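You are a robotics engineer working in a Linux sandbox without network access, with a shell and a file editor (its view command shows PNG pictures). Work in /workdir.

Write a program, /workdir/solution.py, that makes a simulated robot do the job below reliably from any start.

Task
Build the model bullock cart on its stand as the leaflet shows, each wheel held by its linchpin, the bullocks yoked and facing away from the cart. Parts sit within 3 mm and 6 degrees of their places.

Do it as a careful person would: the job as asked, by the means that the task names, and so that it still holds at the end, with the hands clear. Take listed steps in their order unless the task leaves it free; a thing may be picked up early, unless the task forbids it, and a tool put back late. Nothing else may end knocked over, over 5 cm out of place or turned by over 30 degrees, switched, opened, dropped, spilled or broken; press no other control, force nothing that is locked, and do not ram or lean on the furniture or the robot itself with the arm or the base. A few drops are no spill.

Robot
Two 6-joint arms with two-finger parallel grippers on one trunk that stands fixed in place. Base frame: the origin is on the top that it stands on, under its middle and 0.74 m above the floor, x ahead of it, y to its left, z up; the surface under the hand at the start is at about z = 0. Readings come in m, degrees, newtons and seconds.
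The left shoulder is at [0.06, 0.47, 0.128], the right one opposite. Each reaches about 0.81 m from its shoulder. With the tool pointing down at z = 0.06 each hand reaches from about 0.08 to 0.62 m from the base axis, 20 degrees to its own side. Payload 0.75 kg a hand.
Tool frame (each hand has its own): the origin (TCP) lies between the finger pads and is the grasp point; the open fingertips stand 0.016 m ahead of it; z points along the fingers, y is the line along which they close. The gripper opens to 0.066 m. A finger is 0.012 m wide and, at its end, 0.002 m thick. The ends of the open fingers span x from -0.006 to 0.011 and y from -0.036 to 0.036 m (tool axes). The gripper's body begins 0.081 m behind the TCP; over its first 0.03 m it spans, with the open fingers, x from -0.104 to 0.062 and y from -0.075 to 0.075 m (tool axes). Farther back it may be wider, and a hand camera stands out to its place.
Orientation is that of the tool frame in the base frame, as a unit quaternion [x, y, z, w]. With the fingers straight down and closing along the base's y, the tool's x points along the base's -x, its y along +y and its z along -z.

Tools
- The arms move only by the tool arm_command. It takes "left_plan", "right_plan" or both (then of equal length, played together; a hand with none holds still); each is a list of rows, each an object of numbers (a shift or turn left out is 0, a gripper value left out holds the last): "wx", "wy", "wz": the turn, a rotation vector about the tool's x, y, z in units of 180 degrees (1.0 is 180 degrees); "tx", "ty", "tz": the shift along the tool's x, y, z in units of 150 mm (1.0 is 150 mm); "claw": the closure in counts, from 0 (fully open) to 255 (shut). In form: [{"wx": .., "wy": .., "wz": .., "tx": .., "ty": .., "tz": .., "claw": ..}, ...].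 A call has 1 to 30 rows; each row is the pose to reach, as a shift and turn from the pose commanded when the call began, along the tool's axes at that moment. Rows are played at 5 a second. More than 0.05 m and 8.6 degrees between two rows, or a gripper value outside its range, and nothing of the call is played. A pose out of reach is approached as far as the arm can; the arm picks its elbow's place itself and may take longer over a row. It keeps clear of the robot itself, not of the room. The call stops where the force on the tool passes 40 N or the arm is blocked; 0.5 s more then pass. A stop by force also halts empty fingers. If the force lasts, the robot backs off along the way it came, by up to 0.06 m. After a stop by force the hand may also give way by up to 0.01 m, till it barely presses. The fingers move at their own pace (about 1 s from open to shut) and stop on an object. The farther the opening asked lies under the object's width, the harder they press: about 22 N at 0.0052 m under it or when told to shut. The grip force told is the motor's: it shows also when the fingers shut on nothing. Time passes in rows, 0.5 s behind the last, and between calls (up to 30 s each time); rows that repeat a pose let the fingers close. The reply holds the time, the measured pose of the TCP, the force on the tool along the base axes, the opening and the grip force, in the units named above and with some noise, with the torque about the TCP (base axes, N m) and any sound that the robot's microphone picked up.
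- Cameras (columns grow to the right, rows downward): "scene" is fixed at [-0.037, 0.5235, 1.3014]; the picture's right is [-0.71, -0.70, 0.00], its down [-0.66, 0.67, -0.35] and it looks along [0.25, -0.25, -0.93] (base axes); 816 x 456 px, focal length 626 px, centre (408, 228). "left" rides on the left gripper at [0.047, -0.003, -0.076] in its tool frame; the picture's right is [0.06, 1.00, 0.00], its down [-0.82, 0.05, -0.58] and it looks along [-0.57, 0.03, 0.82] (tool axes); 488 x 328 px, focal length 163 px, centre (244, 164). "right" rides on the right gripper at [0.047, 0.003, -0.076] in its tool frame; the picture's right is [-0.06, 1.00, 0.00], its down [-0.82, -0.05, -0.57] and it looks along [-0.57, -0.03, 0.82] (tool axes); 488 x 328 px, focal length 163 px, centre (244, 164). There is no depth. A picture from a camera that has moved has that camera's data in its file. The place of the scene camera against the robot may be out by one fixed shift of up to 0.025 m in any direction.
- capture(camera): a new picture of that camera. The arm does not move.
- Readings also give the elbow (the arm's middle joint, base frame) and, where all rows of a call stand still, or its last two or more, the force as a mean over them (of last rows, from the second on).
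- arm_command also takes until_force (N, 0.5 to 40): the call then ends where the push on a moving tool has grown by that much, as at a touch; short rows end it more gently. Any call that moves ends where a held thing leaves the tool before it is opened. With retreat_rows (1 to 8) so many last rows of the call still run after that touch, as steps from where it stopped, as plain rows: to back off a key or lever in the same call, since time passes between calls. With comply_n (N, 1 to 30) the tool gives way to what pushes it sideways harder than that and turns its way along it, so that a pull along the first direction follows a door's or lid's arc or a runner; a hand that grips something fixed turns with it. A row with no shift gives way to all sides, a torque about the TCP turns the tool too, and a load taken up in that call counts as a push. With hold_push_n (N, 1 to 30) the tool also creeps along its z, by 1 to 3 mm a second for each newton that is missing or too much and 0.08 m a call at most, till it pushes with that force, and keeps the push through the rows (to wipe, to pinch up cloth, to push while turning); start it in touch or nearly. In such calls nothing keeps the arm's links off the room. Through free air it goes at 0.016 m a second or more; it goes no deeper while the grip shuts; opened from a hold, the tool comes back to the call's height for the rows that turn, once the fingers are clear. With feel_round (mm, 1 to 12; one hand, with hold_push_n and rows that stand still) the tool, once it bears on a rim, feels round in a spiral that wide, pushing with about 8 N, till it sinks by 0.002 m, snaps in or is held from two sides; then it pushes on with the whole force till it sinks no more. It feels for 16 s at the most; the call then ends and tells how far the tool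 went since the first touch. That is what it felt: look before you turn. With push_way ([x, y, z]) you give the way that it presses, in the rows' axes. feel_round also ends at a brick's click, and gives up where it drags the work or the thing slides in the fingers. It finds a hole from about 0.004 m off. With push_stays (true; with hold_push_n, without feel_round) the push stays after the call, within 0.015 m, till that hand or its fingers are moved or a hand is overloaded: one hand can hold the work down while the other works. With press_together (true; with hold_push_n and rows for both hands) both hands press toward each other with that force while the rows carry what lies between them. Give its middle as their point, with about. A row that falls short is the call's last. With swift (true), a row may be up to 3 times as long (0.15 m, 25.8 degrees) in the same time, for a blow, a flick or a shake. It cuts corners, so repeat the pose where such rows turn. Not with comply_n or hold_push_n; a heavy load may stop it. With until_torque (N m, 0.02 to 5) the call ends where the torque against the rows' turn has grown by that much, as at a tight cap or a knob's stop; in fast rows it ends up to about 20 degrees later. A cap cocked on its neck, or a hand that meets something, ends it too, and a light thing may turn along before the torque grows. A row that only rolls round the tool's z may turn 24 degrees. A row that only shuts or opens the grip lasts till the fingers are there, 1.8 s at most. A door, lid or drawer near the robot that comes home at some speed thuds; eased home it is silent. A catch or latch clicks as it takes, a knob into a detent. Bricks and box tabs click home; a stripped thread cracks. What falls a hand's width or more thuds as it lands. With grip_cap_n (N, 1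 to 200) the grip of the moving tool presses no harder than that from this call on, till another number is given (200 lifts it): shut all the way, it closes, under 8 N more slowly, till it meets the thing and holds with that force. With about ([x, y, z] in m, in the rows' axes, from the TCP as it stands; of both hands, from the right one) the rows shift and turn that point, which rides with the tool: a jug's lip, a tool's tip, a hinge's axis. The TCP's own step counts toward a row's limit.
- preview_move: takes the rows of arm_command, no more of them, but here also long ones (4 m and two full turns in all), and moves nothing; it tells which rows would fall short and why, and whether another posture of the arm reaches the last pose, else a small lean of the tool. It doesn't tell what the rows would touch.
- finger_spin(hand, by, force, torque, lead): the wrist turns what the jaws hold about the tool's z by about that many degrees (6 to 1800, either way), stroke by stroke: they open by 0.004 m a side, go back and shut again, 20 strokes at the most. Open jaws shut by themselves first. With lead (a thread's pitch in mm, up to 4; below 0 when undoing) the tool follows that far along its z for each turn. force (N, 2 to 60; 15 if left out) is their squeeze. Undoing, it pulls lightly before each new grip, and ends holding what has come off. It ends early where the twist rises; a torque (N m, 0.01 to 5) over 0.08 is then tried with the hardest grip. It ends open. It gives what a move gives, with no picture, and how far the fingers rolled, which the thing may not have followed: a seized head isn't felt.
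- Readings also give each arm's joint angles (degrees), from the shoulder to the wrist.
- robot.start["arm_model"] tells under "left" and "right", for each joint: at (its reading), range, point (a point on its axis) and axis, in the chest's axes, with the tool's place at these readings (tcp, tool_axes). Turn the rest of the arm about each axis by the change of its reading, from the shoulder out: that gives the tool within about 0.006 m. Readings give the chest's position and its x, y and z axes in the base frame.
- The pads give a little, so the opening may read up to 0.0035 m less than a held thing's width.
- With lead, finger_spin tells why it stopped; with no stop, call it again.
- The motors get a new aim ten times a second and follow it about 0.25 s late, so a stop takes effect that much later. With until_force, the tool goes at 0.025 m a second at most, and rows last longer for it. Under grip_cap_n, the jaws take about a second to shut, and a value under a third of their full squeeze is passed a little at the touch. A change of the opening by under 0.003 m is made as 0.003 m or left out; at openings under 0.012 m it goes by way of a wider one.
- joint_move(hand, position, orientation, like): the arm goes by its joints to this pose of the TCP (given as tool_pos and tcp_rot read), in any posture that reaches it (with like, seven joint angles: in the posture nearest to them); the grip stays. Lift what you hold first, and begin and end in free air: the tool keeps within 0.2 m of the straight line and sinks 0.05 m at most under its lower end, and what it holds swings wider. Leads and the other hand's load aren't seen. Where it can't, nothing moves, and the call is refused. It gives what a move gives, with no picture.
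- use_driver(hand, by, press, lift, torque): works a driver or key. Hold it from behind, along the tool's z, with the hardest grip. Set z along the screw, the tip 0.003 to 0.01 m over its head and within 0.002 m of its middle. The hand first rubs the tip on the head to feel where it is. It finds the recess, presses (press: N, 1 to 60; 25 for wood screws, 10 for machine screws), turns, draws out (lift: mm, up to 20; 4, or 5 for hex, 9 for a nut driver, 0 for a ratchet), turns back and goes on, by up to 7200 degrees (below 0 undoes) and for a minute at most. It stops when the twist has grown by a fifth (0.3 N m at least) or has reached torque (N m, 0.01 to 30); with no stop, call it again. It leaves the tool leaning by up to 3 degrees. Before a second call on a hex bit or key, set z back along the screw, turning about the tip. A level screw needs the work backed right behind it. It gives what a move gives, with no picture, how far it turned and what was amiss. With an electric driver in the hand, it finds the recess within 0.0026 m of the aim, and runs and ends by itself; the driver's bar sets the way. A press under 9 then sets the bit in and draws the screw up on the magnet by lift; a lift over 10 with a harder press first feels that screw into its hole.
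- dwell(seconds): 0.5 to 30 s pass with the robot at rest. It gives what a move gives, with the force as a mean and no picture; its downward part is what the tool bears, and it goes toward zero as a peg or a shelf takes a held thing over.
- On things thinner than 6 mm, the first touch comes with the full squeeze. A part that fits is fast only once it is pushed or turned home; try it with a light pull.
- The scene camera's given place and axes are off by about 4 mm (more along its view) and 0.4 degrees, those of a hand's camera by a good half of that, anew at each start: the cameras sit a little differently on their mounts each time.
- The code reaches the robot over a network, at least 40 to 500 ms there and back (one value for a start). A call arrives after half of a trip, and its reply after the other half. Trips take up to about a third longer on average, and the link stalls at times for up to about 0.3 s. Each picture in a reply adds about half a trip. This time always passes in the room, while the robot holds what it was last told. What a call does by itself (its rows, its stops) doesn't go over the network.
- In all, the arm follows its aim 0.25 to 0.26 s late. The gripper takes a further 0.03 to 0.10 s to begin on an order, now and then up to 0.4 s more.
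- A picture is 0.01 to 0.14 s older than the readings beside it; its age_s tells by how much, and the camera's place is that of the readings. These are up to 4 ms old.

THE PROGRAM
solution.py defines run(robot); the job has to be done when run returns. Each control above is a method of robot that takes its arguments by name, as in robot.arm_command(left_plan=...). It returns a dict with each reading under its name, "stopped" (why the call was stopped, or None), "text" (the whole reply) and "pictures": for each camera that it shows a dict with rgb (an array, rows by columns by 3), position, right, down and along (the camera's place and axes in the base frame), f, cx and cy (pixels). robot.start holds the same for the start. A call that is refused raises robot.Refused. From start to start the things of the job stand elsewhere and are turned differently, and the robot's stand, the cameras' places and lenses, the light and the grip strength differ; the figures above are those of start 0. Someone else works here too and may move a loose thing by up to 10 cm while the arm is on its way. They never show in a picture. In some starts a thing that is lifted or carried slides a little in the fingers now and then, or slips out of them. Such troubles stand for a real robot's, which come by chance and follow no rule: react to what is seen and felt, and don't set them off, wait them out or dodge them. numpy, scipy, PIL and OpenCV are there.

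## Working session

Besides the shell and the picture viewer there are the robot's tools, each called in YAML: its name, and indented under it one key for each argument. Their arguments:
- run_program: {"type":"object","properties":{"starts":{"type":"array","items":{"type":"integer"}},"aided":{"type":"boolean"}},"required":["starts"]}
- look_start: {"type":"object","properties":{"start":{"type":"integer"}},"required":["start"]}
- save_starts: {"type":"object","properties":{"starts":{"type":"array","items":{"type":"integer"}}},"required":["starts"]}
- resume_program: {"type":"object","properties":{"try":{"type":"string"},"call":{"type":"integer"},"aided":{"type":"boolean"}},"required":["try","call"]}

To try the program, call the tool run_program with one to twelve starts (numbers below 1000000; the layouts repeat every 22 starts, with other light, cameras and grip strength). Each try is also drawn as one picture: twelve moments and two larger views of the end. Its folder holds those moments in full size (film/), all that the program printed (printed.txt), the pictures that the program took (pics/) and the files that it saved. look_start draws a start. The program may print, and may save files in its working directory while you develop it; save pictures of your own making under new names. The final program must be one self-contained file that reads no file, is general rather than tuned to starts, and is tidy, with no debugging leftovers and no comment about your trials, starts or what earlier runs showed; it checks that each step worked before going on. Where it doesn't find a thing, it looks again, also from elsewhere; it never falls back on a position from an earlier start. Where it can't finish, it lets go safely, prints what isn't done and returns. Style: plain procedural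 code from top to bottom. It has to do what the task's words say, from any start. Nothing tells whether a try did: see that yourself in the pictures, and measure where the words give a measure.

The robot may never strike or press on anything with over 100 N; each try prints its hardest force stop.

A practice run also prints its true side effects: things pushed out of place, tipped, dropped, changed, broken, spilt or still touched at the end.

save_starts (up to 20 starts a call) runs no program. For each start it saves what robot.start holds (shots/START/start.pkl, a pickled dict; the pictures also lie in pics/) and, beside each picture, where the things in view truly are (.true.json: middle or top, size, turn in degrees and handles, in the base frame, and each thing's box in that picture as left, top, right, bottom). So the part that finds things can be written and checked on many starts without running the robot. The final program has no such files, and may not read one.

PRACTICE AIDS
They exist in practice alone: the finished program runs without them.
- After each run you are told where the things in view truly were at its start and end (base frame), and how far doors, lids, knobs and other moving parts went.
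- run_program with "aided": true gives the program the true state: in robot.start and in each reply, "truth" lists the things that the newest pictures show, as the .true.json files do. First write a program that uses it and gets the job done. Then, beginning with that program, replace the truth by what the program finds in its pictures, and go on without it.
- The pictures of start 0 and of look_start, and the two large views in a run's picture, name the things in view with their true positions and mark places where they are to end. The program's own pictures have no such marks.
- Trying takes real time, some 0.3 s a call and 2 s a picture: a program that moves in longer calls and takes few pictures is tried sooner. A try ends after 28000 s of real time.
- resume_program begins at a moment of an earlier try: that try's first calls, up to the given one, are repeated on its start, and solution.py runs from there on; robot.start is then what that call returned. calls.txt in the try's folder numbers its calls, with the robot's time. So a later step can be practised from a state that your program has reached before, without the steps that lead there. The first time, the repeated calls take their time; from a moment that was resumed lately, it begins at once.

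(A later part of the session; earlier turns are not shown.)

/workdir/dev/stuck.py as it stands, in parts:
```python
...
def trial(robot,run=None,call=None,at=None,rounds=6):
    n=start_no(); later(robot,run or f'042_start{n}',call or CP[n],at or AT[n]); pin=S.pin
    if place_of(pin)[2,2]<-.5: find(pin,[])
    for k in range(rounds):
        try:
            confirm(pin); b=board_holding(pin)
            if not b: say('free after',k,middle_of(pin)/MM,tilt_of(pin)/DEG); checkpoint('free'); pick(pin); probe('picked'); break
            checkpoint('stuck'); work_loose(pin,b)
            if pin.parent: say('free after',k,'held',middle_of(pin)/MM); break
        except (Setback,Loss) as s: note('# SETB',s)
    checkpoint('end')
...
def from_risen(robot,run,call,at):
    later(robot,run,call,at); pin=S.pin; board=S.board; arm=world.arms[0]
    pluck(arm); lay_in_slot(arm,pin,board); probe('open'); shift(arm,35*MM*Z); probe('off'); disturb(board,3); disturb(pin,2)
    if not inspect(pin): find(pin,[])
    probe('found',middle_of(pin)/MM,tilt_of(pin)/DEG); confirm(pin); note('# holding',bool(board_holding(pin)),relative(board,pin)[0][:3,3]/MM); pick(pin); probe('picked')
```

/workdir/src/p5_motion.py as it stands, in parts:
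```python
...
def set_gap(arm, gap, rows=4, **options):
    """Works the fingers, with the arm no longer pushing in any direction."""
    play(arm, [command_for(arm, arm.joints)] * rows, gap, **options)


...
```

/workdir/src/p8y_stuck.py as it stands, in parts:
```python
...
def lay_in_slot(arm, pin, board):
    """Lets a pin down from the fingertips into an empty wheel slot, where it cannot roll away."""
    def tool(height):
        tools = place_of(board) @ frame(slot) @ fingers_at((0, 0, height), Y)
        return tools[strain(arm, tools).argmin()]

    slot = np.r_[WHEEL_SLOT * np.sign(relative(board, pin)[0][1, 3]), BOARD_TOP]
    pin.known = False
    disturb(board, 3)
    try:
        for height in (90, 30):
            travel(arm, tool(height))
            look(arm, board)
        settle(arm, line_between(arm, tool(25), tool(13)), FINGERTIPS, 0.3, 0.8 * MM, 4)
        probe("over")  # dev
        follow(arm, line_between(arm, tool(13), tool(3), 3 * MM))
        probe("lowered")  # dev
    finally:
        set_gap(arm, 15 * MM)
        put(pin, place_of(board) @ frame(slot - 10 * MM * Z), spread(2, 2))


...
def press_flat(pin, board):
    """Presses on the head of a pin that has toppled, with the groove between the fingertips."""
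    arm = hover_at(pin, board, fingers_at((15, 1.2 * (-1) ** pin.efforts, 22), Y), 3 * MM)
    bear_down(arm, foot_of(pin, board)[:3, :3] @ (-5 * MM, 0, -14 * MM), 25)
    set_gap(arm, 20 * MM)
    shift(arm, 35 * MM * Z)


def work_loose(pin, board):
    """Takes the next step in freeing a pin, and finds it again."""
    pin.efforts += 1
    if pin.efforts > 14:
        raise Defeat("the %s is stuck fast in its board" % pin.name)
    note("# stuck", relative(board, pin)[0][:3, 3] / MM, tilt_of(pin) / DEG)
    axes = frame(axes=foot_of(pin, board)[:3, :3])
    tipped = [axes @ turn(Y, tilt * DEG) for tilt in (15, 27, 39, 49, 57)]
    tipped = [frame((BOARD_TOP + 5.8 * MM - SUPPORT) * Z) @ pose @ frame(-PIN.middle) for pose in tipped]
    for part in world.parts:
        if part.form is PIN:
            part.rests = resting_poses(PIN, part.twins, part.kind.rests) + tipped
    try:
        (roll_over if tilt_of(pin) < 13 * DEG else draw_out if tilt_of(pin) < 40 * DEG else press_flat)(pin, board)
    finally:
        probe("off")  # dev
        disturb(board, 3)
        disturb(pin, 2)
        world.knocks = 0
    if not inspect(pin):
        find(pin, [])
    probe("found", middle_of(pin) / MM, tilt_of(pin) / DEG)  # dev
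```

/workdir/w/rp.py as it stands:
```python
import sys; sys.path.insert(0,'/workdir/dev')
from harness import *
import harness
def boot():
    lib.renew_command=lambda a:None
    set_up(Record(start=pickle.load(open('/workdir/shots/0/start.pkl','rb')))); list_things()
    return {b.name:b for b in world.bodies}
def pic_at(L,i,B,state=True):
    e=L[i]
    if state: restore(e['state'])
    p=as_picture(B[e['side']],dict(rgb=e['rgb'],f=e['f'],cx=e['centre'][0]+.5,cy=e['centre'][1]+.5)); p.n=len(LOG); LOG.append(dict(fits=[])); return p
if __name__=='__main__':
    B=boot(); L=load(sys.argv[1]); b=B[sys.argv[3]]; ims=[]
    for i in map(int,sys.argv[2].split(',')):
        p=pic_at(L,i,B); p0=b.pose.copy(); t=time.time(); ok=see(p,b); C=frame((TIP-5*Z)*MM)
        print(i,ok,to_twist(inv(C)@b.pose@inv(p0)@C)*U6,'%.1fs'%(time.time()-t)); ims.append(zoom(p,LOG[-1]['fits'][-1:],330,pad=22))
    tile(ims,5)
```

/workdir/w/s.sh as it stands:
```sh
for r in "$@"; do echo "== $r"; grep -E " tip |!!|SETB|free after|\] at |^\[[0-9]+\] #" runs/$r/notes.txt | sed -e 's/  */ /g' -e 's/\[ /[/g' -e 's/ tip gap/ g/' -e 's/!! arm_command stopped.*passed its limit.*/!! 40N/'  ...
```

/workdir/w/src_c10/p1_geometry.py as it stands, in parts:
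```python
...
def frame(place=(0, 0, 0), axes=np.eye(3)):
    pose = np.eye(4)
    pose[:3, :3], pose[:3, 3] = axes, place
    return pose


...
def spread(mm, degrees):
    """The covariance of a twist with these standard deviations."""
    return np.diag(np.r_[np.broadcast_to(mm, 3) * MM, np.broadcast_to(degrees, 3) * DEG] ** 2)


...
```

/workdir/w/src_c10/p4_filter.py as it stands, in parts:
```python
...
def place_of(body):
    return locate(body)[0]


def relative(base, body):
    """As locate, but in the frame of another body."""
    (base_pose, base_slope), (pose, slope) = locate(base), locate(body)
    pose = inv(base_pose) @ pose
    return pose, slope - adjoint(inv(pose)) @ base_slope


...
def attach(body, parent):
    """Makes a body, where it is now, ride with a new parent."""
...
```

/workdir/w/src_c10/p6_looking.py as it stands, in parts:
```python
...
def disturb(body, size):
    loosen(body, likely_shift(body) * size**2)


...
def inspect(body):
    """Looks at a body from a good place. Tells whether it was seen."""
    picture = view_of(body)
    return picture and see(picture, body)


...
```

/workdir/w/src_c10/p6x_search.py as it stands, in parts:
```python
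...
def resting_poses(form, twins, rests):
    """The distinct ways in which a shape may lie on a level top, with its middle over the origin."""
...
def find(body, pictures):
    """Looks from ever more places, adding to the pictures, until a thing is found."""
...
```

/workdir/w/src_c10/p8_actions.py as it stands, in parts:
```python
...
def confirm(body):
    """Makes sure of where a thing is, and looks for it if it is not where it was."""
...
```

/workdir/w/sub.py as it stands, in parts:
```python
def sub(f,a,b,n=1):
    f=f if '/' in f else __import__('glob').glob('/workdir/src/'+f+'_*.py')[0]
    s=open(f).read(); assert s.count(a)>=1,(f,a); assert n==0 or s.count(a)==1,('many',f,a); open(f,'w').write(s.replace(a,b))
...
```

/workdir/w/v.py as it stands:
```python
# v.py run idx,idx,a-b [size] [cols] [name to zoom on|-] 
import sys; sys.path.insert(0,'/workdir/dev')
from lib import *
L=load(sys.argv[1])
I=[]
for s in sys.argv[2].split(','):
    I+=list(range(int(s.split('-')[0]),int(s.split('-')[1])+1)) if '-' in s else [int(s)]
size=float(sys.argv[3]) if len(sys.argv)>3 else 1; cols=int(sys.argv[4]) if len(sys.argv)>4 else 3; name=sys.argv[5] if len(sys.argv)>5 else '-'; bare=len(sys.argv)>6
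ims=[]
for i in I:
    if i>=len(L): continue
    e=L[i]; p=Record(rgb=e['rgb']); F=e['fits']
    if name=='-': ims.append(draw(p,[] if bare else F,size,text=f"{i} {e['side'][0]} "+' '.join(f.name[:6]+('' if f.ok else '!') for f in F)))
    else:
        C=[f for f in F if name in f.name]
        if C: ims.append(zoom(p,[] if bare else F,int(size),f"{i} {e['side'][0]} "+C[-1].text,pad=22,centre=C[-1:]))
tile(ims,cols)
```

```bash
cd /workdir; export OMP_NUM_THREADS=1; grep -n "pic[0-9]" runs/094_start1/notes.txt | cut -c1-150; python3 w/v.py 094_start1 6-17 260 6 linchpin
```

```text
13:[214]  pic10 l right linchpin n49 s0.77 m0.63 e1.2 x19 WIDE 
16:[217]  pic12 l right linchpin n65 s0.82 m0.73 e2.3 x6 WIDE 
19:[220]  pic13 l right linchpin n72 s0.90 m0.73 e2.3 x4 WIDE 
21:[222]  pic14 l right linchpin n69 s0.95 m0.72 e2.1 x5 WIDE 
25:[226]  pic15 l right linchpin n54 s0.93 m0.63 e1.1 x1 WIDE 
28:[229]  pic16 l right linchpin n33 s0.80 m0.61 e0.6 x6 
```

View /workdir/w/a.png

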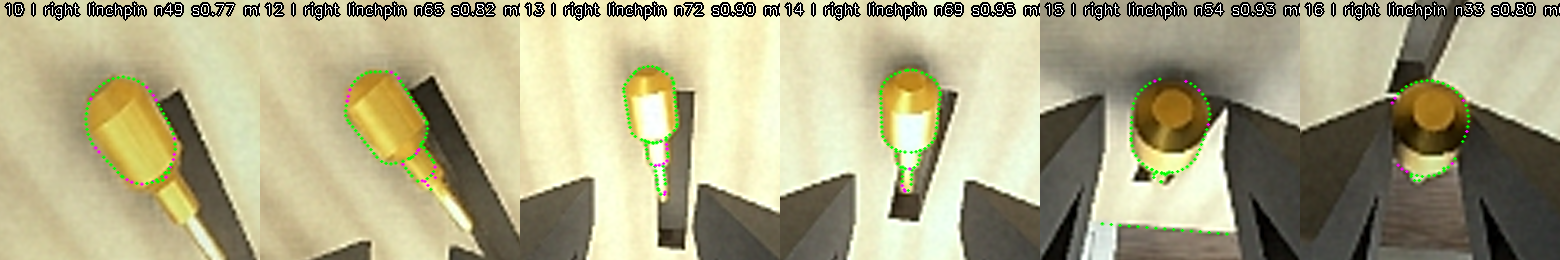

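```bash
cd /workdir; grep -n "^def attach" -A14 src/p4_filter.py; python3 - <<'E'
import sys; sys.path.insert(0,'w')
from sub import *
sub('p8y','''    pin.known = False
    disturb(board, 3)
''','''    pin.pose, pin.known = place_of(board) @ frame(slot), False
    disturb(board, 3)
''')
sub('p8y','''        put(pin, place_of(board) @ frame(slot - 10 * MM * Z), spread(2, 2))
''','')
sub('p8y','''    set_gap(arm, 20 * MM)
''','''    set_gap(arm, 20 * MM)
    pin.known = False
''')
sub('p8y','''    if not inspect(pin):
        find(pin, [])
''','''    confirm(pin)
''')
sub('p8y','''            part.rests = resting_poses(PIN, part.twins, part.kind.rests) + tipped
''','''            part.rests = resting_poses(PIN, part.twins, part.kind.rests) + tipped
        if part is not pin and not part.parent and (abs(relative(board, part)[0][:2, 3]) < 0.13).all():
            attach(part, board)
''')
E
grep -n "\.parent" src/*.py | cut -c1-160; sh w/mk.sh
```

```text
77:def attach(body, parent):
78-    """Makes a body, where it is now, ride with a new parent."""
79-    body.pose, slope = relative(parent, body) if parent else locate(body)
80-    body.parent = parent
81-    carry = np.eye(len(world.doubt))
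82-    carry[body.slot] = slope
83-    world.doubt = carry @ world.doubt @ carry.T
84-
85-
86-def set_joints(arm, joints):
87-    """New readings. The part of their error that depends on the posture fades into a new one."""
88-    kept = np.exp(-abs(joints - arm.joints).sum() / 1.0 - 0.01)
89-    arm.joints, arm.pose = joints, from_twist(kept * to_twist(arm.pose))
90-    world.doubt[arm.slot] *= kept
91-    world.doubt[:, arm.slot] *= kept
src/p4_filter.py:27:    above, slope = locate(body.parent) if body.parent else (frame(), np.zeros((6, len(world.doubt))))
src/p4_filter.py:80:    body.parent = parent
src/p5_motion.py:44:              if body.known and body is not but and body.parent not in world.arms and body.form is not BOARD]
src/p6_looking.py:45:    body.pose, body.parent, body.known = pose, parent, True
src/p6_looking.py:83:    if body.form is PIN and body.parent is world.stand:
src/p6_looking.py:85:    if body.parent in world.arms:
src/p6_looking.py:86:        tool = place_of(body.parent)
src/p8_actions.py:58:        spare = 0.3 * MM if part.parent in world.arms else 3 * MM
src/p8y_stuck.py:172:        if part is not pin and not part.parent and (abs(relative(board, part)[0][:2, 3]) < 0.13).all():
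src/p9_job.py:12:        if mark.misses > 1 and (mark is world.stand or part.parent not in world.arms):
src/p9_job.py:16:    elif part.parent in world.arms:
src/p9_job.py:17:        goal, grip = plan_held(part.parent, part)
src/p9_job.py:19:            hand_over(part.parent, part, grip)
src/p9_job.py:21:            seat(part.parent, part, goal)
src/p9_job.py:48:                    if part.parent in world.arms:
src/p9_job.py:49:                        set_down(part.parent)
```

run_program:
  starts: [23,52,58,39,65]
  aided: true

```text
start 23: the program ran to its end; ended at 1670 s after 959 calls; force stops 0; side effects: none; picture: runs/095_start23/film.png
truly, at the start (base frame, m): cart stand middle [0.306, 0.19, 0.04], turned -95.0 degrees; cart wheel middle [0.405, 0.525, 0.044], turned 0.0 degrees; brass linchpin middle [0.215, 0.528, 0.023], turned -164.0 degrees; cart side rail middle [0.396, -0.107, 0.026], turned -94.0 degrees; cart wheel middle [0.405, 0.45, 0.044], turned 0.0 degrees; brass linchpin middle [0.194, 0.403, 0.006], turned -180.0 degrees; cart side rail middle [0.392, -0.162, 0.026], turned -94.0 degrees; white toy bullock middle [0.394, 0.37, 0.047], turned -90.0 degrees; black toy bullock middle [0.399, -0.047, 0.047], turned -94.0 degrees; cart bed middle [0.339, 0.022, 0.035], turned -94.0 degrees; cart yoke middle [0.246, -0.102, 0.027], turned -94.0 degrees; green peg doll middle [0.219, 0.593, 0.021], turned -124.0 degrees; cart body board middle [0.329, -0.058, 0.011], turned -94.0 degrees; green cloth middle [0.388, -0.278, 0.024], its own corners [[0.387, -0.268, 0.001], [0.304, -0.326, 0.002], [0.439, -0.246, 0.033], [0.515, -0.295, 0.001]], 17% lying open; cart leaflet middle [0.603, 0.222, 0.133], turned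 -92.0 degrees; cart wheel board middle [0.345, 0.45, 0.007], turned -90.0 degrees
truly, at the end (base frame, m): cart stand middle [0.306, 0.19, 0.04], turned -95.0 degrees; cart wheel middle [0.375, 0.228, 0.057], turned 175.0 degrees; cart side rail middle [0.382, 0.206, 0.094], turned 85.0 degrees; cart side rail middle [0.378, 0.162, 0.094], turned 85.0 degrees; white toy bullock middle [0.227, 0.229, 0.051], turned -95.0 degrees; black toy bullock middle [0.222, 0.165, 0.051], turned -95.0 degrees; cart bed middle [0.315, 0.189, 0.081], turned -95.0 degrees; cart yoke middle [0.209, 0.199, 0.085], turned 84.0 degrees; yellow plug middle [0.259, -0.434, 0.02], turned -90.0 degrees; yellow plug middle [0.259, -0.392, 0.02], turned -90.0 degrees; green plug middle [0.259, -0.476, 0.02], turned -90.0 degrees; cart wheel board middle [0.346, 0.442, 0.007], turned -92.0 degrees; green plug middle [0.259, -0.518, 0.02], turned -90.0 degrees; yellow lead middle [0.381, -0.413, 0.016]; narrow lead board middle [0.355, -0.455, 0.007], turned -90.0 degrees; green lead middle [0.381, -0.497, 0.016]
[213] looking for left linchpin
[843] miss yoke 11.78
[861] miss yoke 11.59
[878] miss yoke 11.69
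[879] the yoke does not go in
The cart is built.

start 52: the program ran to its end; ended at 2100 s after 878 calls; force stops 0; side effects: none; picture: runs/095_start52/film.png
truly, at the start (base frame, m): cart stand middle [0.313, 0.203, 0.04], turned -95.0 degrees; cart wheel middle [0.397, 0.523, 0.044], turned 1.0 degrees; brass linchpin middle [0.31, 0.524, 0.02], turned -15.0 degrees; cart side rail middle [0.4, -0.089, 0.026], turned -84.0 degrees; cart wheel middle [0.399, 0.448, 0.044], turned 1.0 degrees; brass linchpin middle [0.258, 0.465, 0.023], turned -89.0 degrees; cart side rail middle [0.406, -0.144, 0.026], turned -84.0 degrees; white toy bullock middle [0.39, 0.368, 0.047], turned -89.0 degrees; black toy bullock middle [0.393, -0.03, 0.047], turned -84.0 degrees; cart bed middle [0.322, 0.028, 0.035], turned -84.0 degrees; cart yoke middle [0.252, -0.11, 0.027], turned -84.0 degrees; green peg doll middle [0.382, 0.611, 0.021], turned -102.0 degrees; cart body board middle [0.326, -0.052, 0.011], turned -84.0 degrees; green cloth middle [0.388, -0.278, 0.024], its own corners [[0.388, -0.267, 0.001], [0.304, -0.326, 0.002], [0.439, -0.246, 0.033], [0.515, -0.295, 0.001]], 17% lying open; cart leaflet middle [0.603, 0.141, 0.133], turned -90.0 degrees; yellow plug middle [0.259, -0.392, 0.02], turned -90.0 degrees
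truly, at the end (base frame, m): cart stand middle [0.313, 0.203, 0.04], turned -95.0 degrees; cart wheel middle [0.382, 0.241, 0.057], turned 175.0 degrees; cart side rail middle [0.387, 0.175, 0.094], turned 85.0 degrees; cart wheel middle [0.373, 0.153, 0.057], turned -5.0 degrees; brass linchpin middle [0.372, 0.138, 0.068], turned 164.0 degrees; cart side rail middle [0.39, 0.218, 0.094], turned 86.0 degrees; white toy bullock middle [0.233, 0.243, 0.051], turned -95.0 degrees; black toy bullock middle [0.228, 0.18, 0.051], turned -96.0 degrees; cart bed middle [0.323, 0.202, 0.081], turned -94.0 degrees; cart yoke middle [0.216, 0.21, 0.085], turned -94.0 degrees; green peg doll middle [0.327, 0.201, 0.093], turned 86.0 degrees; yellow plug middle [0.259, -0.392, 0.02], turned -90.0 degrees; yellow plug middle [0.259, -0.434, 0.02], turned -90.0 degrees; green plug middle [0.259, -0.476, 0.02], turned -90.0 degrees; green plug middle [0.259, -0.518, 0.02], turned -90.0 degrees; cart wheel board middle [0.339, 0.448, 0.007], turned -90.0 degrees
[258] looking for right linchpin
[674] looking for doll
The cart is built.

start 58: the program ran to its end; ended at 1530 s after 855 calls; force stops 1, the hardest at 44 N; side effects: none; picture: runs/095_start58/film.png
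truly, at the start (base frame, m): cart stand middle [0.327, 0.197, 0.04], turned -91.0 degrees; cart wheel middle [0.393, 0.521, 0.044], turned 1.0 degrees; brass linchpin middle [0.237, 0.608, 0.006], turned -137.0 degrees; cart side rail middle [0.403, -0.085, 0.026], turned -88.0 degrees; cart wheel middle [0.394, 0.446, 0.044], turned 1.0 degrees; brass linchpin middle [0.218, 0.465, 0.02], turned 97.0 degrees; cart side rail middle [0.405, -0.14, 0.026], turned -88.0 degrees; white toy bullock middle [0.384, 0.366, 0.047], turned -89.0 degrees; black toy bullock middle [0.401, -0.026, 0.047], turned -88.0 degrees; cart bed middle [0.333, 0.037, 0.035], turned -88.0 degrees; cart yoke middle [0.254, -0.096, 0.027], turned -88.0 degrees; green peg doll middle [0.254, 0.394, 0.025], turned -89.0 degrees; cart body board middle [0.332, -0.043, 0.011], turned -88.0 degrees; green cloth middle [0.388, -0.278, 0.024], its own corners [[0.387, -0.268, 0.001], [0.304, -0.326, 0.002], [0.439, -0.246, 0.033], [0.515, -0.295, 0.001]], 17% lying open; cart leaflet middle [0.61, 0.19, 0.133], turned -90.0 degrees; yellow plug middle [0.259, -0.392, 0.02], turned -90.0 degrees
truly, at the end (base frame, m): cart stand middle [0.327, 0.197, 0.04], turned -91.0 degrees; cart wheel middle [0.393, 0.241, 0.057], turned -1.0 degrees; brass linchpin middle [0.391, 0.137, 0.068], turned 138.0 degrees; cart side rail middle [0.402, 0.175, 0.094], turned 89.0 degrees; cart wheel middle [0.392, 0.152, 0.057], turned 179.0 degrees; cart side rail middle [0.403, 0.218, 0.094], turned 89.0 degrees; white toy bullock middle [0.245, 0.229, 0.051], turned -91.0 degrees; black toy bullock middle [0.245, 0.165, 0.051], turned -91.0 degrees; cart bed middle [0.337, 0.197, 0.081], turned -91.0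 degrees; cart yoke middle [0.23, 0.198, 0.085], turned 89.0 degrees; green peg doll middle [0.341, 0.197, 0.093], turned 101.0 degrees; yellow plug middle [0.259, -0.434, 0.02], turned -90.0 degrees; yellow plug middle [0.259, -0.392, 0.02], turned -90.0 degrees; green plug middle [0.259, -0.476, 0.02], turned -90.0 degrees; green plug middle [0.259, -0.518, 0.02], turned -90.0 degrees; cart wheel board middle [0.336, 0.454, 0.007], turned -91.0 degrees
[143] the left arm was stopped near its goal
[156] the left arm was stopped near its goal
[340] looking for right linchpin
The cart is built.

start 39: the program ran to its end; ended at 1326 s after 500 calls; force stops 0; side effects: none; picture: runs/095_start39/film.png
truly, at the start (base frame, m): cart stand middle [0.333, 0.206, 0.04], turned -90.0 degrees; cart wheel middle [0.373, 0.515, 0.044], turned -3.0 degrees; brass linchpin middle [0.206, 0.532, 0.02], turned -178.0 degrees; cart side rail middle [0.4, -0.084, 0.026], turned -93.0 degrees; cart wheel middle [0.369, 0.44, 0.044], turned -3.0 degrees; brass linchpin middle [0.245, 0.397, 0.02], turned 134.0 degrees; cart side rail middle [0.397, -0.139, 0.026], turned -93.0 degrees; white toy bullock middle [0.354, 0.361, 0.047], turned -93.0 degrees; black toy bullock middle [0.402, -0.024, 0.047], turned -93.0 degrees; cart bed middle [0.341, 0.045, 0.035], turned -93.0 degrees; cart yoke middle [0.25, -0.08, 0.027], turned -93.0 degrees; green peg doll middle [0.363, 0.65, 0.021], turned -80.0 degrees; cart body board middle [0.332, -0.035, 0.011], turned -93.0 degrees; cart leaflet middle [0.603, 0.253, 0.133], turned -89.0 degrees; green cloth middle [0.388, -0.278, 0.024], its own corners [[0.388, -0.267, 0.001], [0.304, -0.326, 0.002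], [0.439, -0.246, 0.033], [0.515, -0.295, 0.001]], 17% lying open; cart wheel board middle [0.309, 0.444, 0.007], turned -94.0 degrees
truly, at the end (base frame, m): cart stand middle [0.338, 0.185, 0.04], turned -98.0 degrees; cart wheel middle [0.409, 0.221, 0.057], turned 172.0 degrees; brass linchpin middle [0.395, 0.117, 0.068], turned -83.0 degrees; cart side rail middle [0.4, -0.084, 0.026], turned -93.0 degrees; cart wheel middle [0.397, 0.133, 0.057], turned 172.0 degrees; cart side rail middle [0.396, -0.139, 0.026], turned -93.0 degrees; white toy bullock middle [0.457, 0.338, 0.036], turned -69.0 degrees; black toy bullock middle [0.402, -0.024, 0.047], turned -93.0 degrees; cart bed middle [0.341, 0.045, 0.035], turned -93.0 degrees; cart yoke middle [0.25, -0.08, 0.027], turned -93.0 degrees; green peg doll middle [0.363, 0.65, 0.021], turned -80.0 degrees; yellow plug middle [0.259, -0.434, 0.02], turned -90.0 degrees; yellow plug middle [0.259, -0.392, 0.02], turned -90.0 degrees; green plug middle [0.259, -0.476, 0.02], turned -90.0 degrees; green plug middle [0.259, -0.518, 0.02], turned -90.0 degrees; narrow lead board middle [0.355, -0.455, 0.007], turned -90.0 degrees
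[201] the left arm was stopped on its way
[201] looking for left linchpin
[237] something is in the way of the left hand
[348] looking for right linchpin
Stopped: the right linchpin is nowhere to be seen
Not in place: right linchpin, white bullock, black bullock, bed, left rail, right rail, doll, yoke

start 65: the program ran to its end; ended at 960 s after 577 calls; force stops 0; side effects: none; picture: runs/095_start65/film.png
truly, at the start (base frame, m): cart stand middle [0.306, 0.183, 0.04], turned -90.0 degrees; cart wheel middle [0.405, 0.525, 0.044], turned 0.0 degrees; brass linchpin middle [0.221, 0.52, 0.02], turned 51.0 degrees; cart side rail middle [0.377, -0.122, 0.026], turned -92.0 degrees; cart wheel middle [0.405, 0.45, 0.044], turned 0.0 degrees; brass linchpin middle [0.193, 0.476, 0.006], turned -12.0 degrees; cart side rail middle [0.374, -0.177, 0.026], turned -92.0 degrees; white toy bullock middle [0.394, 0.37, 0.047], turned -90.0 degrees; black toy bullock middle [0.378, -0.062, 0.047], turned -92.0 degrees; cart bed middle [0.316, 0.006, 0.035], turned -92.0 degrees; cart yoke middle [0.227, -0.12, 0.027], turned -92.0 degrees; green peg doll middle [0.251, 0.627, 0.021], turned -111.0 degrees; cart body board middle [0.308, -0.074, 0.011], turned -92.0 degrees; green cloth middle [0.388, -0.278, 0.024], its own corners [[0.387, -0.268, 0.001], [0.304, -0.326, 0.002], [0.439, -0.246, 0.033], [0.515, -0.295, 0.001]], 17% lying open; yellow plug middle [0.259, -0.392, 0.02], turned -90.0 degrees; cart leaflet middle [0.606, 0.209, 0.133], turned -90.0 degrees
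truly, at the end (base frame, m): cart stand middle [0.306, 0.183, 0.04], turned -90.0 degrees; cart wheel middle [0.371, 0.228, 0.057], turned 178.0 degrees; brass linchpin middle [0.225, 0.521, 0.02], turned 106.0 degrees; cart side rail middle [0.377, -0.122, 0.026], turned -92.0 degrees; cart wheel middle [0.371, 0.139, 0.057], turned 0.0 degrees; brass linchpin middle [0.193, 0.476, 0.006], turned -12.0 degrees; cart side rail middle [0.374, -0.177, 0.026], turned -92.0 degrees; white toy bullock middle [0.394, 0.372, 0.047], turned -89.0 degrees; black toy bullock middle [0.378, -0.062, 0.047], turned -92.0 degrees; cart bed middle [0.316, 0.006, 0.035], turned -92.0 degrees; cart yoke middle [0.227, -0.12, 0.027], turned -92.0 degrees; green peg doll middle [0.251, 0.627, 0.021], turned -111.0 degrees; yellow plug middle [0.259, -0.434, 0.02], turned -90.0 degrees; yellow plug middle [0.259, -0.392, 0.02], turned -90.0 degrees; green plug middle [0.259, -0.476, 0.02], turned -90.0 degrees; green plug middle [0.259, -0.518, 0.02], turned -90.0 degrees
Stopped: the left linchpin is stuck fast in its board
Not in place: left linchpin, right linchpin, white bullock, black bullock, bed, left rail, right rail, doll, yoke
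```

```bash
cd /workdir; python3 w/fin.py 095; sh w/s.sh 095_start39 095_start65 | grep -v "hover\|at grip"; sh w/s.sh 095_start58 | grep -v "hover\|at grip"
```

```text
095_start23 whee 0.5/0/0 whee 0.9/0/0 linc 0.8/5/0 linc 1.1/4/0 bull 0.1/0/0 bull 0.5/0/0 bed 0.5/0/0 rail 1.0/0/0 rail 1.0/0/0 doll 0.2/0/0 yoke 0.5/0/1
095_start39 whee 1.5/0/0 whee 1.2/0/0 linc 1.2/3/0 linc -- bull -- bull -- bed -- rail -- rail -- doll -- yoke --
095_start52 whee 1.0/0/0 whee 0.9/0/0 linc 0.8/3/0 linc 1.1/5/0 bull 1.5/0/0 bull 1.8/0/1 bed 0.6/0/1 rail 1.4/0/0 rail 0.7/0/1 doll 0.8/0/0 yoke 1.5/0/1
095_start58 whee 1.1/0/0 whee 0.8/0/0 linc 1.2/3/0 linc 0.5/3/0 bull 1.5/0/0 bull 1.5/0/0 bed 0.5/0/0 rail 1.5/0/0 rail 0.9/0/0 doll 0.2/0/0 yoke 0.9/0/0
095_start65 whee 0.7/0/0 whee 0.7/0/2 linc -- linc -- bull -- bull -- bed -- rail -- rail -- doll -- yoke --
== 095_start39
[134] # stuck [-108.66 81.28 1.64] 0.20
[146] off g 21 F [1 1 0] pin [210 530 20] t26 B [311 442 7] -93
[149] found [211.3 530.3 18.5] 14.50 g 21 F [1 0 4] pin [210 530 20] t26 B [311 442 7] -93
[151] # stuck [-113.31 83.91 1.9 ] 22.44
[164] down g 26 F [-7 -2 22] pin [210 530 21] t28 B [311 442 7] -93
[167] hold 1.00 [-113.8 82.5 5. ] 27.30 g 26 F [-8 -3 24] pin [211 530 22] t27 B [311 442 7] -93
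[170] hold 1.00 [-112.6 82.3 6.3] 26.80 g 26 F [-8 -1 23] pin [212 530 24] t25 B [311 442 7] -93
[173] hold 1.00 [-111.4 82.4 8.4] 25.00 g 26 F [-7 -2 23] pin [213 531 27] t23 B [311 442 7] -93
[176] hold 1.00 [-110.8 83. 9.6] 23.30 g 26 F [-8 -2 24] pin [213 531 27] t22 B [311 442 7] -93
[179] hold 1.00 [-110.2 83. 9.7] 22.30 g 26 F [-7 -2 24] pin [213 531 27] t22 B [311 442 7] -93
[182] hold 1.00 [-110.2 83. 9.5] 23.00 g 26 F [-7 -2 23] pin [214 531 27] t22 B [312 442 7] -93
[185] hold 1.00 [-109.7 83.1 9.6] 22.50 g 26 F [-7 -2 23] pin [214 531 27] t22 B [312 442 7] -93
[188] shut g 8 F [2 0 1] pin [214 530 27] t22 B [311 442 7] -94
[190] up g 8 F [3 -1 -12] pin [214 530 29] t21 B [311 442 8] -93
[192] up g 8 F [1 0 -12] pin [214 530 32] t21 B [311 442 9] -94
[194] up g 8 F [3 -1 -12] pin [213 530 33] t21 B [311 442 10] -93
[198] !! arm_command stopped in row 1 (left hand): the held thing left the tool; the commanded pose is now the measured one t
[201] off g 15 F [5 -1 0] pin [338 305 6] t90 B [412 378 16] -88
== 095_start65
[131] # stuck [-124.09 69.89 1.45] 0.39
[143] off g 21 F [0 0 2] pin [222 521 20] t21 B [346 450 7] -90
[146] found [230.7 518.6 17. ] 7.80 g 21 F [8 3 -3] pin [222 521 20] t23 B [346 450 7] -90
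[148] # stuck [-130.56 69.83 2.16] 21.24
[159] down g 26 F [-5 1 19] pin [222 521 20] t24 B [346 450 7] -90
[162] hold 1.00 [-131.5 70.5 3.1] 25.20 g 26 F [-5 0 20] pin [222 521 20] t26 B [346 450 7] -90
[165] hold 1.00 [-132. 69.9 3.2] 27.00 g 26 F [-5 0 22] pin [222 521 20] t27 B [346 450 7] -90
[168] hold 1.00 [-132.2 70.2 3.3] 27.10 g 26 F [-4 0 20] pin [222 521 20] t27 B [346 450 7] -90
[171] hold 1.00 [-132.7 69.9 3.7] 27.60 g 26 F [-5 0 19] pin [222 521 20] t28 B [346 450 7] -90
[173] off g 26 F [1 0 -7] pin [222 521 20] t28 B [346 450 7] -90
[176] found [230.7 519. 19.9] 27.70 g 26 F [-6 -3 -2] pin [222 521 20] t27 B [346 450 7] -90
[178] # stuck [-132.69 70.38 4.33] 27.25
[190] down g 26 F [-2 -1 18] pin [222 521 20] t25 B [346 450 7] -90
[193] hold 1.00 [-132.9 70.1 3.3] 27.00 g 26 F [-3 -2 18] pin [222 521 20] t27 B [346 450 7] -90
[196] hold 1.00 [-133.3 70.3 3.7] 27.90 g 26 F [-3 -1 18] pin [222 521 20] t28 B [346 450 7] -90
[199] hold 1.00 [-133.4 70.5 3.4] 28.50 g 26 F [-3 -1 19] pin [221 521 20] t28 B [346 450 7] -90
[202] hold 1.00 [-133.8 70.2 3.5] 29.40 g 26 F [-3 -2 19] pin [221 521 20] t28 B [346 450 7] -90
[204] off g 26 F [1 1 -6] pin [221 521 20] t28 B [346 450 7] -90
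[207] found [229.7 519.5 19.2] 28.40 g 26 F [-7 -1 -1] pin [221 521 20] t28 B [346 450 7] -90
[209] # stuck [-133.7 70.08 3.16] 27.93
[224] down g 26 F [-5 -1 18] pin [221 521 20] t26 B [346 450 7] -90
[227] hold 1.00 [-133.7 70.3 3.1] 27.50 g 26 F [-5 0 20] pin [221 521 20] t27 B [346 450 7] -90
[230] hold 1.00 [-134. 70. 3.4] 27.90 g 26 F [-6 -1 20] pin [221 521 20] t27 B [346 450 7] -90
[233] hold 1.00 [-134.5 70.1 3.7] 28.60 g 26 F [-6 -1 21] pin [221 521 20] t28 B [346 450 7] -90
[236] hold 1.00 [-134.6 70.3 3.3] 28.90 g 26 F [-5 0 20] pin [220 521 20] t28 B [346 450 7] -90
[238] off g 26 F [2 0 -7] pin [220 521 20] t28 B [346 450 7] -90
[241] found [228.8 519.1 20.2] 28.30 g 26 F [-7 -1 -2] pin [220 521 20] t27 B [346 450 7] -90
[243] # stuck [-134.46 69.94 3.26] 27.80
[257] down g 26 F [-2 0 19] pin [220 521 20] t25 B [346 450 7] -90
[260] hold 1.00 [-135.2 69.6 3.6] 28.40 g 26 F [-3 -1 19] pin [220 521 20] t27 B [346 450 7] -90
[263] hold 1.00 [-135.2 70. 3.6] 28.80 g 26 F [-3 -1 20] pin [220 521 20] t28 B [346 450 7] -90
[266] hold 1.00 [-134.7 69.7 3.5] 27.10 g 26 F [-4 -1 20] pin [220 521 20] t28 B [346 450 7] -90
[269] hold 1.00 [-135.4 69.6 3.8] 28.40 g 26 F [-3 -1 19] pin [220 521 20] t28 B [346 450 7] -90
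[271] off g 26 F [0 0 -6] pin [220 521 20] t28 B [346 450 7] -90
[274] found [228.2 518.8 20. ] 28.40 g 26 F [0 1 5] pin [220 521 20] t27 B [346 450 7] -90
[276] # stuck [-135.5 69.94 3.11] 28.26
[291] down g 26 F [-3 -1 19] pin [219 521 20] t25 B [346 450 7] -90
[294] hold 1.00 [-135.8 69.4 3.5] 27.80 g 26 F [-4 -1 20] pin [219 521 20] t27 B [346 450 7] -90
[297] hold 1.00 [-136.5 69.5 3.6] 29.70 g 26 F [-3 -1 20] pin [219 521 20] t27 B [346 450 7] -90
[300] hold 1.00 [-136.3 69.7 3.8] 28.50 g 26 F [-4 -1 20] pin [219 521 20] t28 B [346 450 7] -90
[303] hold 1.00 [-136.2 69.8 3.7] 28.10 g 26 F [-4 -1 19] pin [219 521 20] t28 B [346 450 7] -90
[305] off g 26 F [1 1 -7] pin [219 521 20] t28 B [346 450 7] -90
[308] found [227.7 518.7 19.6] 28.20 g 26 F [1 0 5] pin [219 521 20] t27 B [346 450 7] -90
[310] # stuck [-136.37 69.98 3.81] 28.08
[324] down g 26 F [-3 -1 19] pin [218 521 20] t26 B [346 450 7] -90
[327] hold 1.00 [-136.7 69.4 3.6] 27.90 g 26 F [-3 0 20] pin [218 521 20] t27 B [346 450 7] -90
[330] hold 1.00 [-136.4 70. 3.4] 27.40 g 26 F [-3 0 20] pin [218 521 20] t28 B [346 450 7] -90
[333] hold 1.00 [-137. 70.1 3.4] 28.70 g 26 F [-3 -1 20] pin [218 521 20] t28 B [346 450 7] -90
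[336] hold 1.00 [-137. 70.1 3.5] 28.00 g 26 F [-4 0 20] pin [218 521 20] t28 B [346 450 7] -90
[338] off g 26 F [0 1 -7] pin [218 521 20] t28 B [346 450 7] -90
[341] found [226.5 519.3 20.2] 27.90 g 26 F [0 0 4] pin [218 521 20] t27 B [346 450 7] -90
[343] # stuck [-137.08 69.99 3.49] 27.76
[355] down g 26 F [-2 0 20] pin [218 521 20] t26 B [346 450 7] -90
[358] hold 1.00 [-137.8 69.6 3.7] 28.50 g 26 F [-3 0 20] pin [218 521 20] t27 B [346 450 7] -90
[361] hold 1.00 [-137.9 69.6 3.7] 29.20 g 26 F [-3 -2 19] pin [217 521 20] t28 B [346 450 7] -90
[364] hold 1.00 [-137.8 69.3 3.8] 28.50 g 26 F [-2 -2 19] pin [217 521 20] t28 B [346 450 7] -90
[367] hold 1.00 [-138.4 69.7 4. ] 29.10 g 26 F [-3 -1 20] pin [217 521 20] t28 B [346 450 7] -90
[369] off g 26 F [1 1 -7] pin [217 521 20] t28 B [346 450 7] -90
[372] found [226.1 518.3 20. ] 27.60 g 26 F [1 1 5] pin [217 521 20] t27 B [346 450 7] -90
[374] # stuck [-137.94 70.22 4.32] 27.04
[388] down g 26 F [-2 -1 19] pin [217 521 20] t25 B [346 450 7] -90
[391] hold 1.00 [-138.4 70.5 3.4] 28.20 g 26 F [-2 -1 20] pin [217 521 20] t27 B [346 450 7] -90
[394] hold 1.00 [-138.8 69.8 3.6] 29.20 g 26 F [-3 0 19] pin [217 521 20] t27 B [346 450 7] -90
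[397] hold 1.00 [-138.4 70.1 3.6] 27.60 g 26 F [-3 -1 20] pin [217 521 20] t28 B [346 450 7] -90
[400] hold 1.00 [-138.6 70. 3.5] 28.00 g 26 F [-4 0 19] pin [216 521 20] t28 B [346 450 7] -90
[402] off g 26 F [0 2 -7] pin [216 521 20] t28 B [346 450 7] -90
[405] found [224.8 518.9 20.1] 27.80 g 26 F [-7 -2 -2] pin [216 521 20] t27 B [346 450 7] -90
[407] # stuck [-138.79 70.16 3.8 ] 27.76
[420] down g 26 F [-2 1 25] pin [216 521 20] t26 B [346 450 7] -90
[423] hold 1.00 [-139.1 70.1 3.2] 28.10 g 26 F [-3 1 26] pin [216 521 20] t27 B [346 450 7] -90
[426] hold 1.00 [-139.1 70.1 3.7] 27.20 g 26 F [-3 0 25] pin [216 521 20] t28 B [346 450 7] -90
[429] hold 1.00 [-139.7 70. 3.8] 28.40 g 26 F [-4 0 25] pin [216 521 20] t28 B [346 450 7] -90
[432] hold 1.00 [-139.7 69.8 3.4] 28.80 g 26 F [-3 1 25] pin [216 521 20] t28 B [346 450 7] -90
[434] off g 26 F [-1 1 -6] pin [215 521 20] t28 B [346 450 7] -90
[437] found [224.1 518.8 20.4] 27.80 g 26 F [1 0 5] pin [215 521 20] t27 B [346 450 7] -90
[439] # stuck [-139.65 70.23 3.8 ] 27.45
[452] down g 26 F [-6 -2 20] pin [215 521 20] t25 B [346 450 7] -90
[455] hold 1.00 [-139.8 69.8 3.6] 26.80 g 26 F [-6 -2 21] pin [215 521 20] t27 B [346 450 7] -90
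[458] hold 1.00 [-140.1 69.9 3.7] 27.80 g 26 F [-6 -1 20] pin [215 521 20] t28 B [346 450 7] -90
[461] hold 1.00 [-140.4 69.9 3.7] 28.70 g 26 F [-6 -2 21] pin [215 521 20] t28 B [346 450 7] -90
[464] hold 1.00 [-140.2 69.8 3.5] 27.80 g 26 F [-6 -3 21] pin [215 521 20] t28 B [346 450 7] -90
[466] off g 26 F [0 -1 -7] pin [215 521 20] t27 B [346 450 7] -90
[469] found [223.2 519.2 18.7] 26.90 g 26 F [2 1 4] pin [215 521 20] t27 B [346 450 7] -90
[471] # stuck [-140.26 69.69 4.08] 26.63
[483] down g 26 F [-4 -1 18] pin [214 521 20] t26 B [346 450 7] -90
[486] hold 1.00 [-140.6 69.9 3.4] 27.40 g 26 F [-4 -2 20] pin [214 521 20] t27 B [346 450 7] -90
[489] hold 1.00 [-140.5 69.9 3.3] 27.30 g 26 F [-3 -2 20] pin [214 521 20] t26 B [346 450 7] -90
[492] hold 1.00 [-140.4 69.9 3.3] 26.90 g 26 F [-4 -1 20] pin [214 521 20] t26 B [346 450 7] -90
[495] hold 1.00 [-140.5 69.7 3.3] 26.80 g 26 F [-5 -1 20] pin [214 521 20] t26 B [346 450 7] -90
[497] off g 26 F [2 0 -7] pin [214 521 20] t26 B [346 450 7] -90
[500] found [223.1 518.6 19.4] 27.00 g 26 F [-4 -4 0] pin [214 521 20] t25 B [346 450 7] -90
[502] # stuck [-140.58 70.12 3.63] 26.33
[516] down g 26 F [-3 0 19] pin [214 521 20] t25 B [346 450 7] -90
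[519] hold 1.00 [-140.3 69.9 3.2] 25.90 g 26 F [-3 -1 20] pin [214 521 20] t26 B [346 450 7] -90
[522] hold 1.00 [-140.2 70. 3.1] 25.80 g 26 F [-3 -1 20] pin [214 521 20] t26 B [346 450 7] -90
[525] hold 1.00 [-140.3 70. 3.1] 26.00 g 26 F [-3 -1 20] pin [214 521 20] t26 B [346 450 7] -90
[528] hold 1.00 [-140.3 69.9 3.2] 25.70 g 26 F [-5 -1 21] pin [214 521 20] t26 B [346 450 7] -90
[530] off g 26 F [2 0 -6] pin [214 521 21] t29 B [346 450 7] -90
[533] found [223.3 518.7 19.4] 30.10 g 26 F [6 2 2] pin [214 521 21] t30 B [346 450 7] -90
[535] # stuck [-140.83 69.8 3.84] 30.02
[550] down g 26 F [-3 1 22] pin [208 518 22] t18 B [344 451 7] -89
[553] hold 1.00 [-140.1 69.5 5.6] 20.00 g 26 F [-4 1 22] pin [209 518 24] t17 B [344 451 7] -89
[556] hold 1.00 [-138.6 69.4 7.1] 18.40 g 26 F [-5 1 22] pin [209 518 27] t16 B [344 451 7] -89
[559] hold 1.00 [-137. 68.5 9.1] 13.90 g 26 F [-5 0 21] pin [209 517 29] t12 B [344 451 7] -89
[562] hold 1.00 [-135.6 68.7 9.6] 10.10 g 26 F [-5 0 21] pin [210 517 29] t9 B [344 451 7] -89
[565] hold 1.00 [-126.2 70. 10.2] 11.60 g 26 F [-4 -1 20] pin [225 521 20] t90 B [344 451 7] -89
[568] hold 1.00 [-115.3 70.9 -3. ] 11.50 g 26 F [-6 0 21] pin [225 521 20] t90 B [344 450 7] -89
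[570] off g 26 F [1 0 -8] pin [225 521 20] t90 B [344 450 7] -89
[573] found [238.9 519.6 15.2] 33.80 g 26 F [1 0 5] pin [225 521 20] t90 B [344 450 7] -89
== 095_start58
[141] !! 40N
[154] !! arm_command None t: 280.1 left hand out of reach, approached as far as the arm can: row 1 (row 1: the arm would meet
[203] # stuck [-115.98 21.92 0.75] 0.62
[214] off g 21 F [0 0 -2] pin [218 464 20] t21 B [335 444 7] -89
[217] found [217.4 463.4 17.8] 16.10 g 21 F [1 1 4] pin [218 463 20] t24 B [335 444 7] -89
[219] # stuck [-120.81 22.38 3.24] 19.49
[232] down g 25 F [-5 0 21] pin [221 466 20] t40 B [335 446 7] -89
[235] hold 1.00 [-122.8 22.6 5.1] 27.90 g 25 F [-6 -2 23] pin [220 466 20] t38 B [335 446 7] -89
[238] hold 1.00 [-124.6 22.3 4.5] 33.50 g 25 F [-6 -1 23] pin [220 466 20] t36 B [335 446 7] -89
[241] hold 1.00 [-125.2 22.3 4.1] 34.20 g 25 F [-6 0 23] pin [219 466 20] t34 B [335 446 7] -89
[244] hold 1.00 [-125.4 22.1 3.7] 33.60 g 25 F [-6 -1 23] pin [219 466 20] t33 B [335 446 7] -89
[246] off g 26 F [1 -1 -7] pin [219 466 20] t33 B [335 446 7] -89
[249] found [217.5 466. 18.9] 36.70 g 26 F [1 -1 4] pin [220 466 20] t35 B [335 446 7] -89
[251] # stuck [-125.96 21.92 5.06] 35.84
[263] down g 25 F [-3 -2 15] pin [219 467 20] t34 B [335 446 7] -89
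[266] hold 1.00 [-126.1 21.7 4. ] 35.20 g 25 F [-4 -1 15] pin [219 466 20] t33 B [335 446 7] -89
[269] hold 1.00 [-126.5 21.7 4. ] 35.10 g 25 F [-4 -2 17] pin [219 467 20] t32 B [335 446 7] -89
[272] hold 1.00 [-127.7 21.5 4.3] 37.10 g 25 F [-5 -3 15] pin [218 467 20] t31 B [335 446 7] -89
[275] hold 1.00 [-127.1 21.3 3.8] 34.10 g 25 F [-5 -1 14] pin [218 467 20] t29 B [335 446 7] -89
[277] off g 26 F [1 -1 -6] pin [218 467 20] t31 B [335 446 7] -89
[280] found [216.3 466.3 19.5] 34.40 g 26 F [-7 1 -1] pin [219 467 20] t34 B [335 447 7] -89
[282] # stuck [-126.59 21.61 6.35] 34.24
[296] down g 25 F [-6 0 16] pin [221 471 20] t46 B [335 449 7] -90
[299] hold 1.00 [-126.1 20.9 5.5] 40.00 g 25 F [-5 0 17] pin [220 471 20] t43 B [335 449 7] -90
[302] hold 1.00 [-126.7 21.2 5.1] 40.10 g 25 F [-6 0 17] pin [219 471 20] t41 B [335 449 7] -90
[305] hold 1.00 [-127.1 21.7 4.7] 39.80 g 25 F [-5 -1 16] pin [219 471 20] t39 B [335 449 7] -90
[308] hold 1.00 [-126.9 21.8 3.9] 37.10 g 25 F [-6 0 17] pin [218 471 20] t37 B [335 449 7] -90
[310] off g 26 F [1 0 -7] pin [218 471 20] t38 B [335 449 7] -90
[313] found [216.9 471.1 18.8] 40.00 g 26 F [-4 2 -2] pin [219 472 20] t40 B [335 449 7] -90
[315] # stuck [-127.52 21.79 4.1 ] 40.23
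[337] down g 3 F [1 -3 17] pin [220 481 21] t96 B [336 454 7] -91
[340] off g 20 F [1 1 -6] pin [221 487 20] t90 B [336 454 7] -91
[347] found [219.8 486.2 18.4] 90.00 g 20 F [7 -2 -1] pin [221 487 20] t90 B [336 454 7] -91
```

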